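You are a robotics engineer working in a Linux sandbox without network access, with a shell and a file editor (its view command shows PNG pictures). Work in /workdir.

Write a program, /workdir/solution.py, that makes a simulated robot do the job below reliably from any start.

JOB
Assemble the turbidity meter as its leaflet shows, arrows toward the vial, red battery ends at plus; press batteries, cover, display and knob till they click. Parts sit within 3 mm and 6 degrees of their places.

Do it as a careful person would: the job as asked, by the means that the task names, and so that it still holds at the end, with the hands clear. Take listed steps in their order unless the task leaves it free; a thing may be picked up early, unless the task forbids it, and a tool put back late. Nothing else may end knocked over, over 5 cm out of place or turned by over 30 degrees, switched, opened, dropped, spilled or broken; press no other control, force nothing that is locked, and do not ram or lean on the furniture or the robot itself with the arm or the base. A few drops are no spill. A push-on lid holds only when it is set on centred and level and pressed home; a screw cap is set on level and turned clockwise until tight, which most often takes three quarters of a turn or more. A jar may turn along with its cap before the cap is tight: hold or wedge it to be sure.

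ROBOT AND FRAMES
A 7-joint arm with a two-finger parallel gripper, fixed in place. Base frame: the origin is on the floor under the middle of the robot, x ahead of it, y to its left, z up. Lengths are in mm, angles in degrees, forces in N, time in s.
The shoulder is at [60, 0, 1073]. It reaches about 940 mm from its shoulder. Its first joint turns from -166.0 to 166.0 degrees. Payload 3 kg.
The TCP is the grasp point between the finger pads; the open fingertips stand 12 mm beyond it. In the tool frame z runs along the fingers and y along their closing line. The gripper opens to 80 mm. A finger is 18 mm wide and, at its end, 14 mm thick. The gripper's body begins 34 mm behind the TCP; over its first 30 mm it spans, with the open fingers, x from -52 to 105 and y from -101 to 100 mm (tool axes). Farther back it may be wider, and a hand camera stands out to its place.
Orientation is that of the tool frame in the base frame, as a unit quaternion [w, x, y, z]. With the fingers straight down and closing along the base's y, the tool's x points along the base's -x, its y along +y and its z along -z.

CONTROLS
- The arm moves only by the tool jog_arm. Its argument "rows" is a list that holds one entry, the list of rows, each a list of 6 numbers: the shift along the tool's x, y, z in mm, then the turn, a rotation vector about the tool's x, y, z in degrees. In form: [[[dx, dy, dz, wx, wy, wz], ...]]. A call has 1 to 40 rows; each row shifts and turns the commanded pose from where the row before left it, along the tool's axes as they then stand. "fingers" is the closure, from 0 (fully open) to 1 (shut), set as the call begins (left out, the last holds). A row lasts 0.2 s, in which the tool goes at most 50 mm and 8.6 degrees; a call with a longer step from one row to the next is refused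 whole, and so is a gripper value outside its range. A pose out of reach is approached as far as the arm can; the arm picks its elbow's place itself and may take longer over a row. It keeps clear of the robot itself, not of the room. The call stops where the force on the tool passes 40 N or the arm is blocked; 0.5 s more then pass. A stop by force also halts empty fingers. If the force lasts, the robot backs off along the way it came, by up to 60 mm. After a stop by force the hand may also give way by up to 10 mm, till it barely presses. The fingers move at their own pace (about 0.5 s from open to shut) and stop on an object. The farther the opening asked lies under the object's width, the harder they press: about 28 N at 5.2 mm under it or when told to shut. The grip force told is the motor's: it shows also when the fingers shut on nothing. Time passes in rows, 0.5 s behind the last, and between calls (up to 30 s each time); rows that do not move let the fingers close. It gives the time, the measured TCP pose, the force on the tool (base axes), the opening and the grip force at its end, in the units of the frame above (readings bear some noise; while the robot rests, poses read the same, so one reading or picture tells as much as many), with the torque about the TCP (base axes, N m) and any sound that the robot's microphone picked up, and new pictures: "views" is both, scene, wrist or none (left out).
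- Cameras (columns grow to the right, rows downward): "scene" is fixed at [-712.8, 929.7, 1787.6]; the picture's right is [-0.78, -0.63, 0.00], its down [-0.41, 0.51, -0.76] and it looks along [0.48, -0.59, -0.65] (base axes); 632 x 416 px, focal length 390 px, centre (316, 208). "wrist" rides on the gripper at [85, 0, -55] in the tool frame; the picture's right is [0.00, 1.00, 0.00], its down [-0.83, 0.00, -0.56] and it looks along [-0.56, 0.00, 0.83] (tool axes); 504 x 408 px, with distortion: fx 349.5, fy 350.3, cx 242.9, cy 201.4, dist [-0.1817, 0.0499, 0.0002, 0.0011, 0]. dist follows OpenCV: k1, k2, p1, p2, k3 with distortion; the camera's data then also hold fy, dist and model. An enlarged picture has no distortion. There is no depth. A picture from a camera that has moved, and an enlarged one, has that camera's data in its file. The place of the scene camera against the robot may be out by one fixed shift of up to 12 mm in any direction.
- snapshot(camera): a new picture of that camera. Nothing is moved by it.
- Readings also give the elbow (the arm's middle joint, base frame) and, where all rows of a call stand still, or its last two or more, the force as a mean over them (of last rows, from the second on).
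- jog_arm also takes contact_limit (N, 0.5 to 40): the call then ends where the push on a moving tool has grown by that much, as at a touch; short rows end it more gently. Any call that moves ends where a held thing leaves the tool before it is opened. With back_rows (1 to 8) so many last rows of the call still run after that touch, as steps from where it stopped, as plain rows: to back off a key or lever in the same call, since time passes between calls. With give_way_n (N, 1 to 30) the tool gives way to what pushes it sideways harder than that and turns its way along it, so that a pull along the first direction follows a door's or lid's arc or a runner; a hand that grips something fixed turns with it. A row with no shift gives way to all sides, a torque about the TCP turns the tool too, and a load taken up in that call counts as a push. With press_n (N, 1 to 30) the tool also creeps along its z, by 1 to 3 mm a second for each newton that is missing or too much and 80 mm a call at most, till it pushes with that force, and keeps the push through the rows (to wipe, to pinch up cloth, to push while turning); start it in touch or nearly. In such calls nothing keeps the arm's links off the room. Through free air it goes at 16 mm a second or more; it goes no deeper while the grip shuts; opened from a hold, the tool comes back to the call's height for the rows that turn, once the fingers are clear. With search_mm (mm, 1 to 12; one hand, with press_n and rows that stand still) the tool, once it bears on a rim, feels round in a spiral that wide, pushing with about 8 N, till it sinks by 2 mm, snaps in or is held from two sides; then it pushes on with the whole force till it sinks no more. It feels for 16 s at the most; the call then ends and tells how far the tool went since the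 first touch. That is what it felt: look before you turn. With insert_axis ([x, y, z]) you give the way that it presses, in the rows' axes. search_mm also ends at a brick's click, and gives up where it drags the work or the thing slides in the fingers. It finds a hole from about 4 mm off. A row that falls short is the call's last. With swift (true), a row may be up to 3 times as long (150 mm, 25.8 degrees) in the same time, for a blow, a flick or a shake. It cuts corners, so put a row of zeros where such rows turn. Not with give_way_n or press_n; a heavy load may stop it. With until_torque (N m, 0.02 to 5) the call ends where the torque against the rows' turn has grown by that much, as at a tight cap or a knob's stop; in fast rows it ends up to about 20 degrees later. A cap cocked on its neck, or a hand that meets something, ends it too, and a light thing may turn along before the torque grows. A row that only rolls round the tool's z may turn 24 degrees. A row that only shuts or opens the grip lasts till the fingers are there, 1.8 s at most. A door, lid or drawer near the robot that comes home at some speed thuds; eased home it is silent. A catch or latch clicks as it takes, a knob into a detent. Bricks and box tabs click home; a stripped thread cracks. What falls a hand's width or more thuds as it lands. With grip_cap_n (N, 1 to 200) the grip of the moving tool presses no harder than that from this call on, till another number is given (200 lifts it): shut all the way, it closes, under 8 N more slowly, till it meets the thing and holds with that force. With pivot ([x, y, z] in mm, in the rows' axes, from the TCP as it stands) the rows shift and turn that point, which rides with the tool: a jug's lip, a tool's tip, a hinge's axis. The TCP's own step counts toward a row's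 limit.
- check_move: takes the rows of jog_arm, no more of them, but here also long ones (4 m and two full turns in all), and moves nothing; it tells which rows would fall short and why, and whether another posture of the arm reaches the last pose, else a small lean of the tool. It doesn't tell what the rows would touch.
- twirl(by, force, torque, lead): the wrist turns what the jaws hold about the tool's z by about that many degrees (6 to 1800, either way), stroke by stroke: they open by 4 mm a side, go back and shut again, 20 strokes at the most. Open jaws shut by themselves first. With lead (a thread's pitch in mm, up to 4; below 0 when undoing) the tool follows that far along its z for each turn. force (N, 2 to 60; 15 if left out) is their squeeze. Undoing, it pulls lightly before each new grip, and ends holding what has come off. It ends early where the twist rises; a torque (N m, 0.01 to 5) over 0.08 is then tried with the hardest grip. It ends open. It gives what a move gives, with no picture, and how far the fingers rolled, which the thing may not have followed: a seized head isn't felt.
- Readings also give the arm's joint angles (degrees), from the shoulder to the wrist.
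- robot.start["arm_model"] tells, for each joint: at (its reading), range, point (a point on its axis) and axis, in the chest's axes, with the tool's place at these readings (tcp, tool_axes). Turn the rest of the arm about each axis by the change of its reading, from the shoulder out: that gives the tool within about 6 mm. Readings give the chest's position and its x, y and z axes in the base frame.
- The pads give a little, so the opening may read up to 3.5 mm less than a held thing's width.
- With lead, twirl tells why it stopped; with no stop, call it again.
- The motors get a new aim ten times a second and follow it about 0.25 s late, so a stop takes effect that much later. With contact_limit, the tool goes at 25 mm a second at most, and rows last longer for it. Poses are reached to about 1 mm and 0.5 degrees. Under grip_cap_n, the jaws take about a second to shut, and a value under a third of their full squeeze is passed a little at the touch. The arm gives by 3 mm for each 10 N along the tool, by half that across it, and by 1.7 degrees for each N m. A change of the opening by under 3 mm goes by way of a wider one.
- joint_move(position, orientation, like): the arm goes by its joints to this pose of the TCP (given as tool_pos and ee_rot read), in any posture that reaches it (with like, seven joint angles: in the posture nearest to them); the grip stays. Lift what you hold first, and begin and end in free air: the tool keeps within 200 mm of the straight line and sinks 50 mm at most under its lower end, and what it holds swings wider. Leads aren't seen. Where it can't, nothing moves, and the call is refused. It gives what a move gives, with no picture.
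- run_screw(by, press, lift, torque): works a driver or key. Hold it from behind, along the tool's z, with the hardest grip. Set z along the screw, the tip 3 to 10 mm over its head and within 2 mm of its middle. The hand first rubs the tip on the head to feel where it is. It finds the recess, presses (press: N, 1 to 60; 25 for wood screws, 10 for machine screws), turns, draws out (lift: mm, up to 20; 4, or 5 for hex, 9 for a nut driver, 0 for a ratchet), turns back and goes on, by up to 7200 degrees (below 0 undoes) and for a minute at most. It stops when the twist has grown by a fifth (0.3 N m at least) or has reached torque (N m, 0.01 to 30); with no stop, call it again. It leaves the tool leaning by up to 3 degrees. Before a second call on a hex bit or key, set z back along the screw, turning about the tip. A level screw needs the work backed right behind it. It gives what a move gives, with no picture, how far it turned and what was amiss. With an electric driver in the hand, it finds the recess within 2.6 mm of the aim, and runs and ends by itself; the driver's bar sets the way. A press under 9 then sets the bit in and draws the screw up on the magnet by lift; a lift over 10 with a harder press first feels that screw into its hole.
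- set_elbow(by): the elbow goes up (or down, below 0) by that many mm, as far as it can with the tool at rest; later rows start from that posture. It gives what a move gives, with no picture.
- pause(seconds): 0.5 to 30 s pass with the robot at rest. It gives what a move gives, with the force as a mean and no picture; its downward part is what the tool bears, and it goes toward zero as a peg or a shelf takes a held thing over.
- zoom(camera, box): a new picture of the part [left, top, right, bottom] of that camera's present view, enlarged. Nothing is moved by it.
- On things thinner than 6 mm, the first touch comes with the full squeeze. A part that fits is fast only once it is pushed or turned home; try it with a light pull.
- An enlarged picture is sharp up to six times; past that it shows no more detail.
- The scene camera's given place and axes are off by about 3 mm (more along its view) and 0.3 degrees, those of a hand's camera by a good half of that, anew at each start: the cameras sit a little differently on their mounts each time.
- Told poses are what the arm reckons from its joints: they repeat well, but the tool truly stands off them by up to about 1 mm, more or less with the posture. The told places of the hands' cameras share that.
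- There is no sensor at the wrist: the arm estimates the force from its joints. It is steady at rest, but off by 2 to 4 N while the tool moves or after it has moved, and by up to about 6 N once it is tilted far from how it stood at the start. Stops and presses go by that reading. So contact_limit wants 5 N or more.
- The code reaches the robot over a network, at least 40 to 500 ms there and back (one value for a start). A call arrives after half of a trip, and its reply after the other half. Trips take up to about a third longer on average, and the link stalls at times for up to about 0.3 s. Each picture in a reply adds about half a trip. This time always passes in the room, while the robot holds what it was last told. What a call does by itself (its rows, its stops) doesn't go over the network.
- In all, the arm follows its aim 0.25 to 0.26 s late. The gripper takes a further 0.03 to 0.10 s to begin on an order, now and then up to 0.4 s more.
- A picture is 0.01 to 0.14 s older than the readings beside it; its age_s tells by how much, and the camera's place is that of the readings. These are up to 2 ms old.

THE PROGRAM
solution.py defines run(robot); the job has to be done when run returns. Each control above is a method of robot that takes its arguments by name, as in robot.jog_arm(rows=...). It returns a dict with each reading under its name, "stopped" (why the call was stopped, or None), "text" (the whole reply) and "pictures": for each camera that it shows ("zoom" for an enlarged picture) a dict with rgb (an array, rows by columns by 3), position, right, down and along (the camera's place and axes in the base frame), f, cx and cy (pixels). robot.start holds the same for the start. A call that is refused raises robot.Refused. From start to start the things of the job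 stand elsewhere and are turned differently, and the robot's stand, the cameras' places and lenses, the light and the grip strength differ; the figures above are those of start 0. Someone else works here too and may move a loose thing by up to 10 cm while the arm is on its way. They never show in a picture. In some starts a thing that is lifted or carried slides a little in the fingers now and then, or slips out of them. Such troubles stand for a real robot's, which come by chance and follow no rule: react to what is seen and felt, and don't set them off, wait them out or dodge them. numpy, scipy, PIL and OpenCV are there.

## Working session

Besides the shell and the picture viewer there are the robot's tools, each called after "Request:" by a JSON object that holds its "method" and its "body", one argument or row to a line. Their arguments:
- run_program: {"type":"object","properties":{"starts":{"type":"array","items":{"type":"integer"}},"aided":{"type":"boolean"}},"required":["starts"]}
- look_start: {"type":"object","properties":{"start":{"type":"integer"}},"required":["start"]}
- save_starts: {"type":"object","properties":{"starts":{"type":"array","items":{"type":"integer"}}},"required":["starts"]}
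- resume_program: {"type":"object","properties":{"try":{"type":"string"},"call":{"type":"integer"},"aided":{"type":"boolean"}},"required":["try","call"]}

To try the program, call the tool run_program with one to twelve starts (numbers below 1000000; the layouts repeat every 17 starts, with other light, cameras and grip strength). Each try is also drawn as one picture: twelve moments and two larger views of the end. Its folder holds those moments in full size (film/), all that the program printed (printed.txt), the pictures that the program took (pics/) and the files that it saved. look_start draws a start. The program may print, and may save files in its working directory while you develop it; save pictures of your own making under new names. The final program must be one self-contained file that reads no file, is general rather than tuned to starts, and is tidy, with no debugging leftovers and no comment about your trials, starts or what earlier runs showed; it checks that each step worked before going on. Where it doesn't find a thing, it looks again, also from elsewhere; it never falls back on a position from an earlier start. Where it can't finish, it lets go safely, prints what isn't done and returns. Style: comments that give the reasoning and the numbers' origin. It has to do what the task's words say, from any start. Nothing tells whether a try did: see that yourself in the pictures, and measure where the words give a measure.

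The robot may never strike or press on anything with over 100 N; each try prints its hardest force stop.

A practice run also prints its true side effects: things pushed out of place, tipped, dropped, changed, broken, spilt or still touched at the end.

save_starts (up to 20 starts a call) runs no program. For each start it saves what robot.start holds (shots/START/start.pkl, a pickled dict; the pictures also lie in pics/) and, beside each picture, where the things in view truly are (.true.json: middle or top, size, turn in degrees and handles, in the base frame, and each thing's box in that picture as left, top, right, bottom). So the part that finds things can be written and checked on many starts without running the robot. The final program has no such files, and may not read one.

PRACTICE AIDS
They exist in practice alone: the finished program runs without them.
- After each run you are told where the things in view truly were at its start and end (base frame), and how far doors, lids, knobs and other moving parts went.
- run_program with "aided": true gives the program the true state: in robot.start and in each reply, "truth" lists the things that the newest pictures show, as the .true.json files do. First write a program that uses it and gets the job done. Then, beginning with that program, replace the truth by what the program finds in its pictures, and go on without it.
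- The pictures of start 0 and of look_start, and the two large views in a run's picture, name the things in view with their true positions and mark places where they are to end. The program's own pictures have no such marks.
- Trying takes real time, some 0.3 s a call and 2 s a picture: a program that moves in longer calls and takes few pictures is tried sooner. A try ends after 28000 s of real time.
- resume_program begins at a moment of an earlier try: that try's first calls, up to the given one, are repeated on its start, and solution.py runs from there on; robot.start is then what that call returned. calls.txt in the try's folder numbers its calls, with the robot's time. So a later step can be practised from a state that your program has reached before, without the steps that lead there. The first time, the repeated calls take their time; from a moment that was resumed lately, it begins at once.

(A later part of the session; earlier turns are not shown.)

View /workdir/dev/v.png

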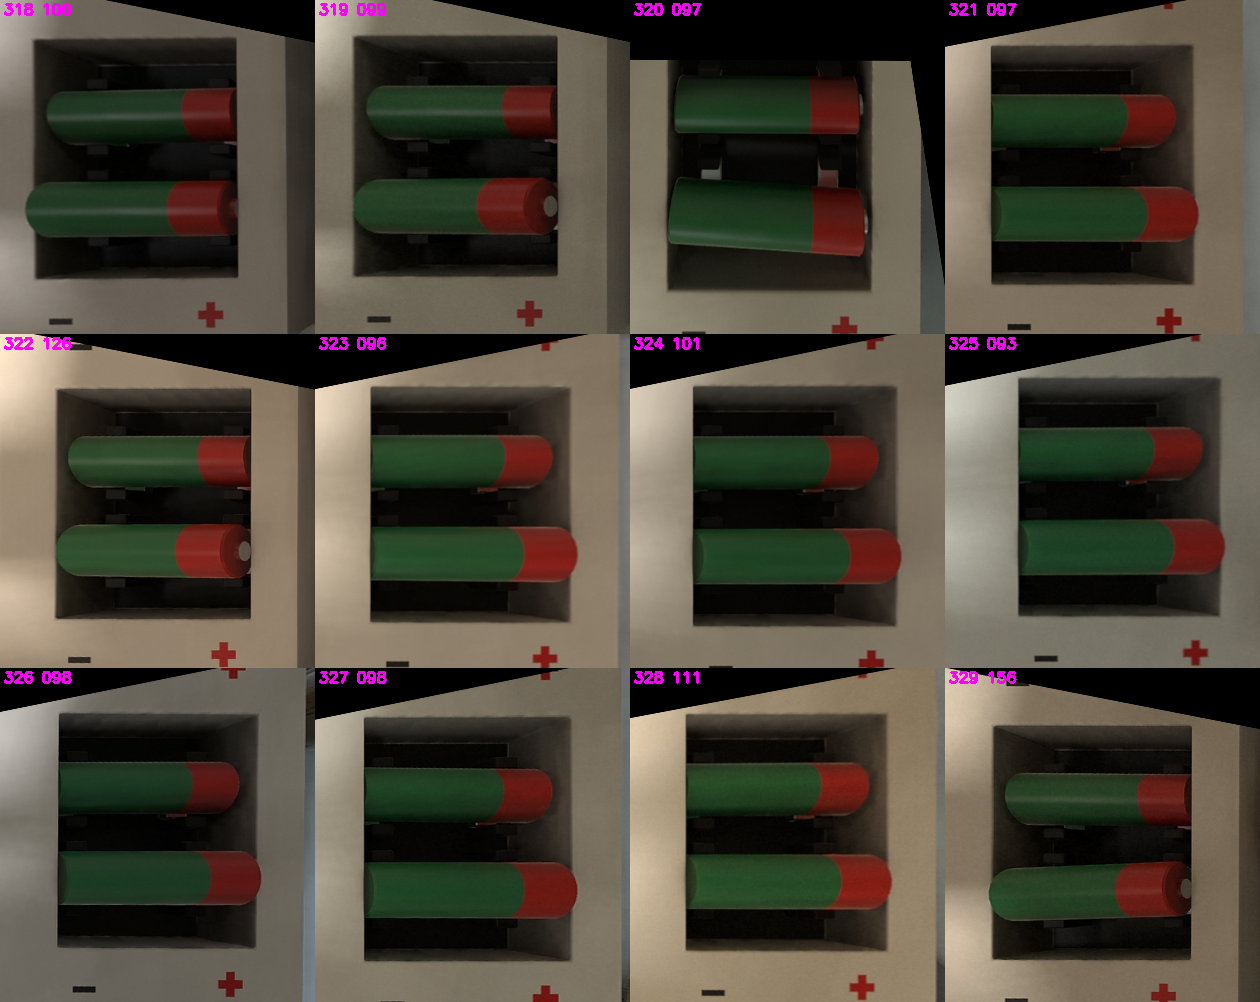

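```bash
cd /workdir/dev; export OMP_NUM_THREADS=1; python - <<'E'
import cv2,glob,numpy as np
o=[]
for s in range(318,330):
    im=cv2.imread('../runs/033_start%d/film.png'%s)[600:1000,713:1207]
    im=cv2.resize(im,(395,320),interpolation=cv2.INTER_AREA); cv2.putText(im,str(s),(3,312),0,.7,(0,255,0),2); o.append(im)
cv2.imwrite('v3.png',np.vstack([np.hstack(o[i:i+4]) for i in range(0,12,4)]))
E
cd ..; cmp solution.py dev/final_c.py && cmp solution.py runs/033_start329/solution.py && echo "final file = tested file"; grep -n -E "open\(|pickle|truth|import " solution.py
```

```text
final file = tested file
14:import heapq
15:import itertools
16:import math
18:import cv2
19:import numpy as np
20:from scipy.ndimage import map_coordinates
21:from scipy.optimize import least_squares
22:from scipy.spatial.transform import Rotation
962:def is_open(points, meter, leaflet, margin):
1006:    table = cells[is_open(cells, meter, leaflet, -20), :2]
1012:                  if is_open(thing.where[:3, 3], meter, leaflet, 3)]
```

View /workdir/dev/v2.png

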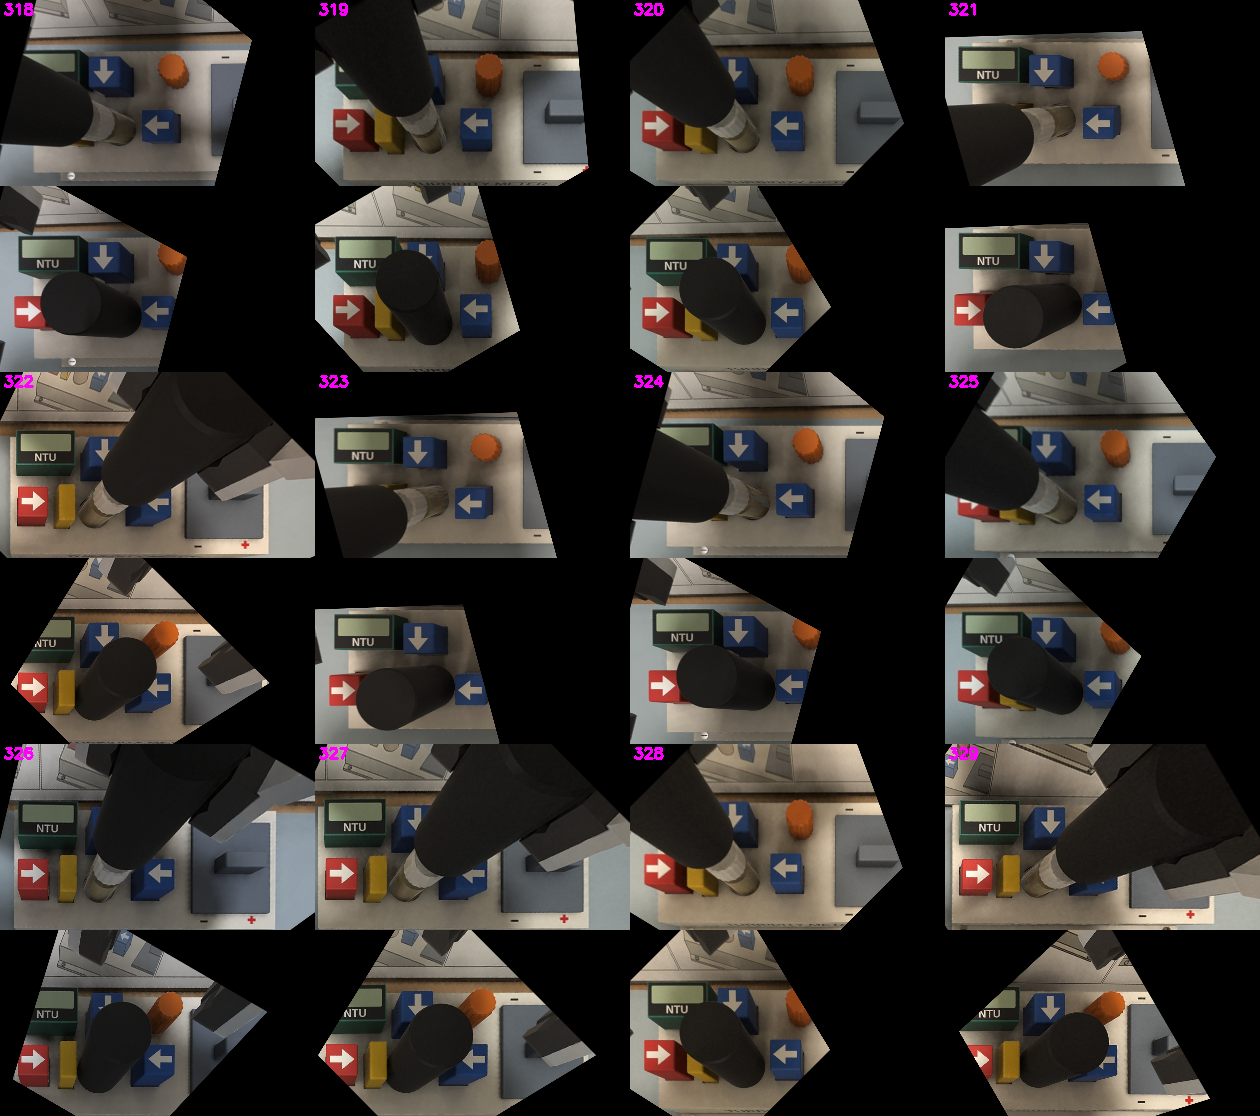

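View /workdir/dev/v3.png

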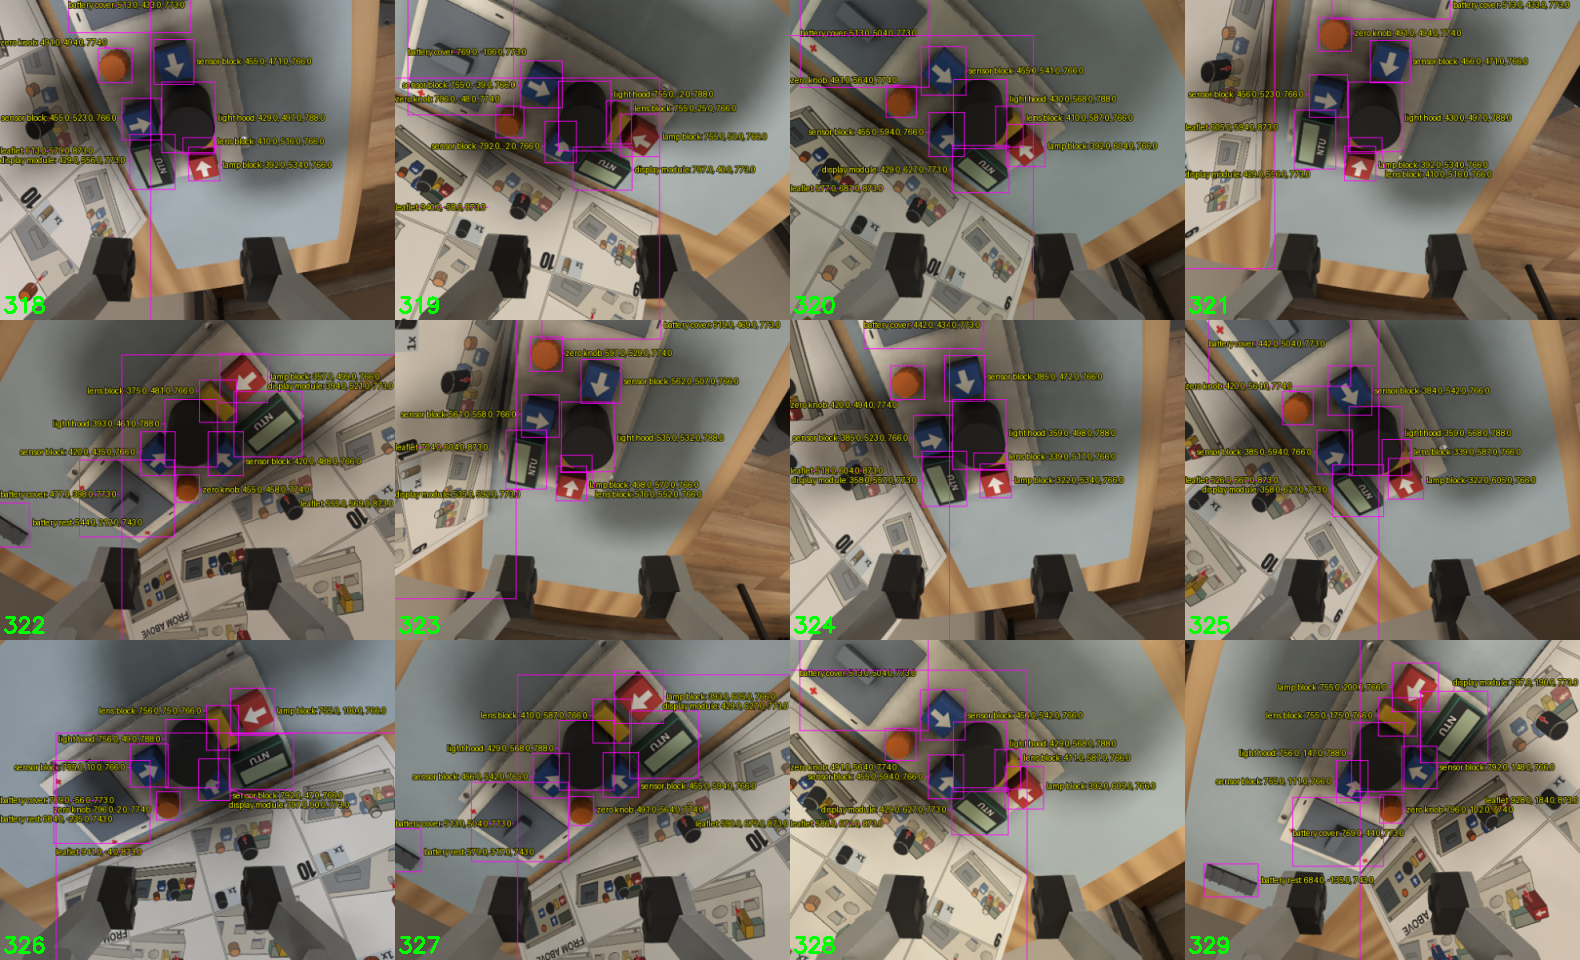

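```bash
cd /workdir && cmp solution.py dev/final_c.py && echo same && python3 -m py_compile solution.py && echo compiles && wc -l solution.py && grep -nE "open\(|truth|pickle|imwrite|np\.load|np\.save" solution.py | head
```

```text
same
compiles
2017 solution.py
962:def is_open(points, meter, leaflet, margin):
1006:    table = cells[is_open(cells, meter, leaflet, -20), :2]
1012:                  if is_open(thing.where[:3, 3], meter, leaflet, 3)]
```

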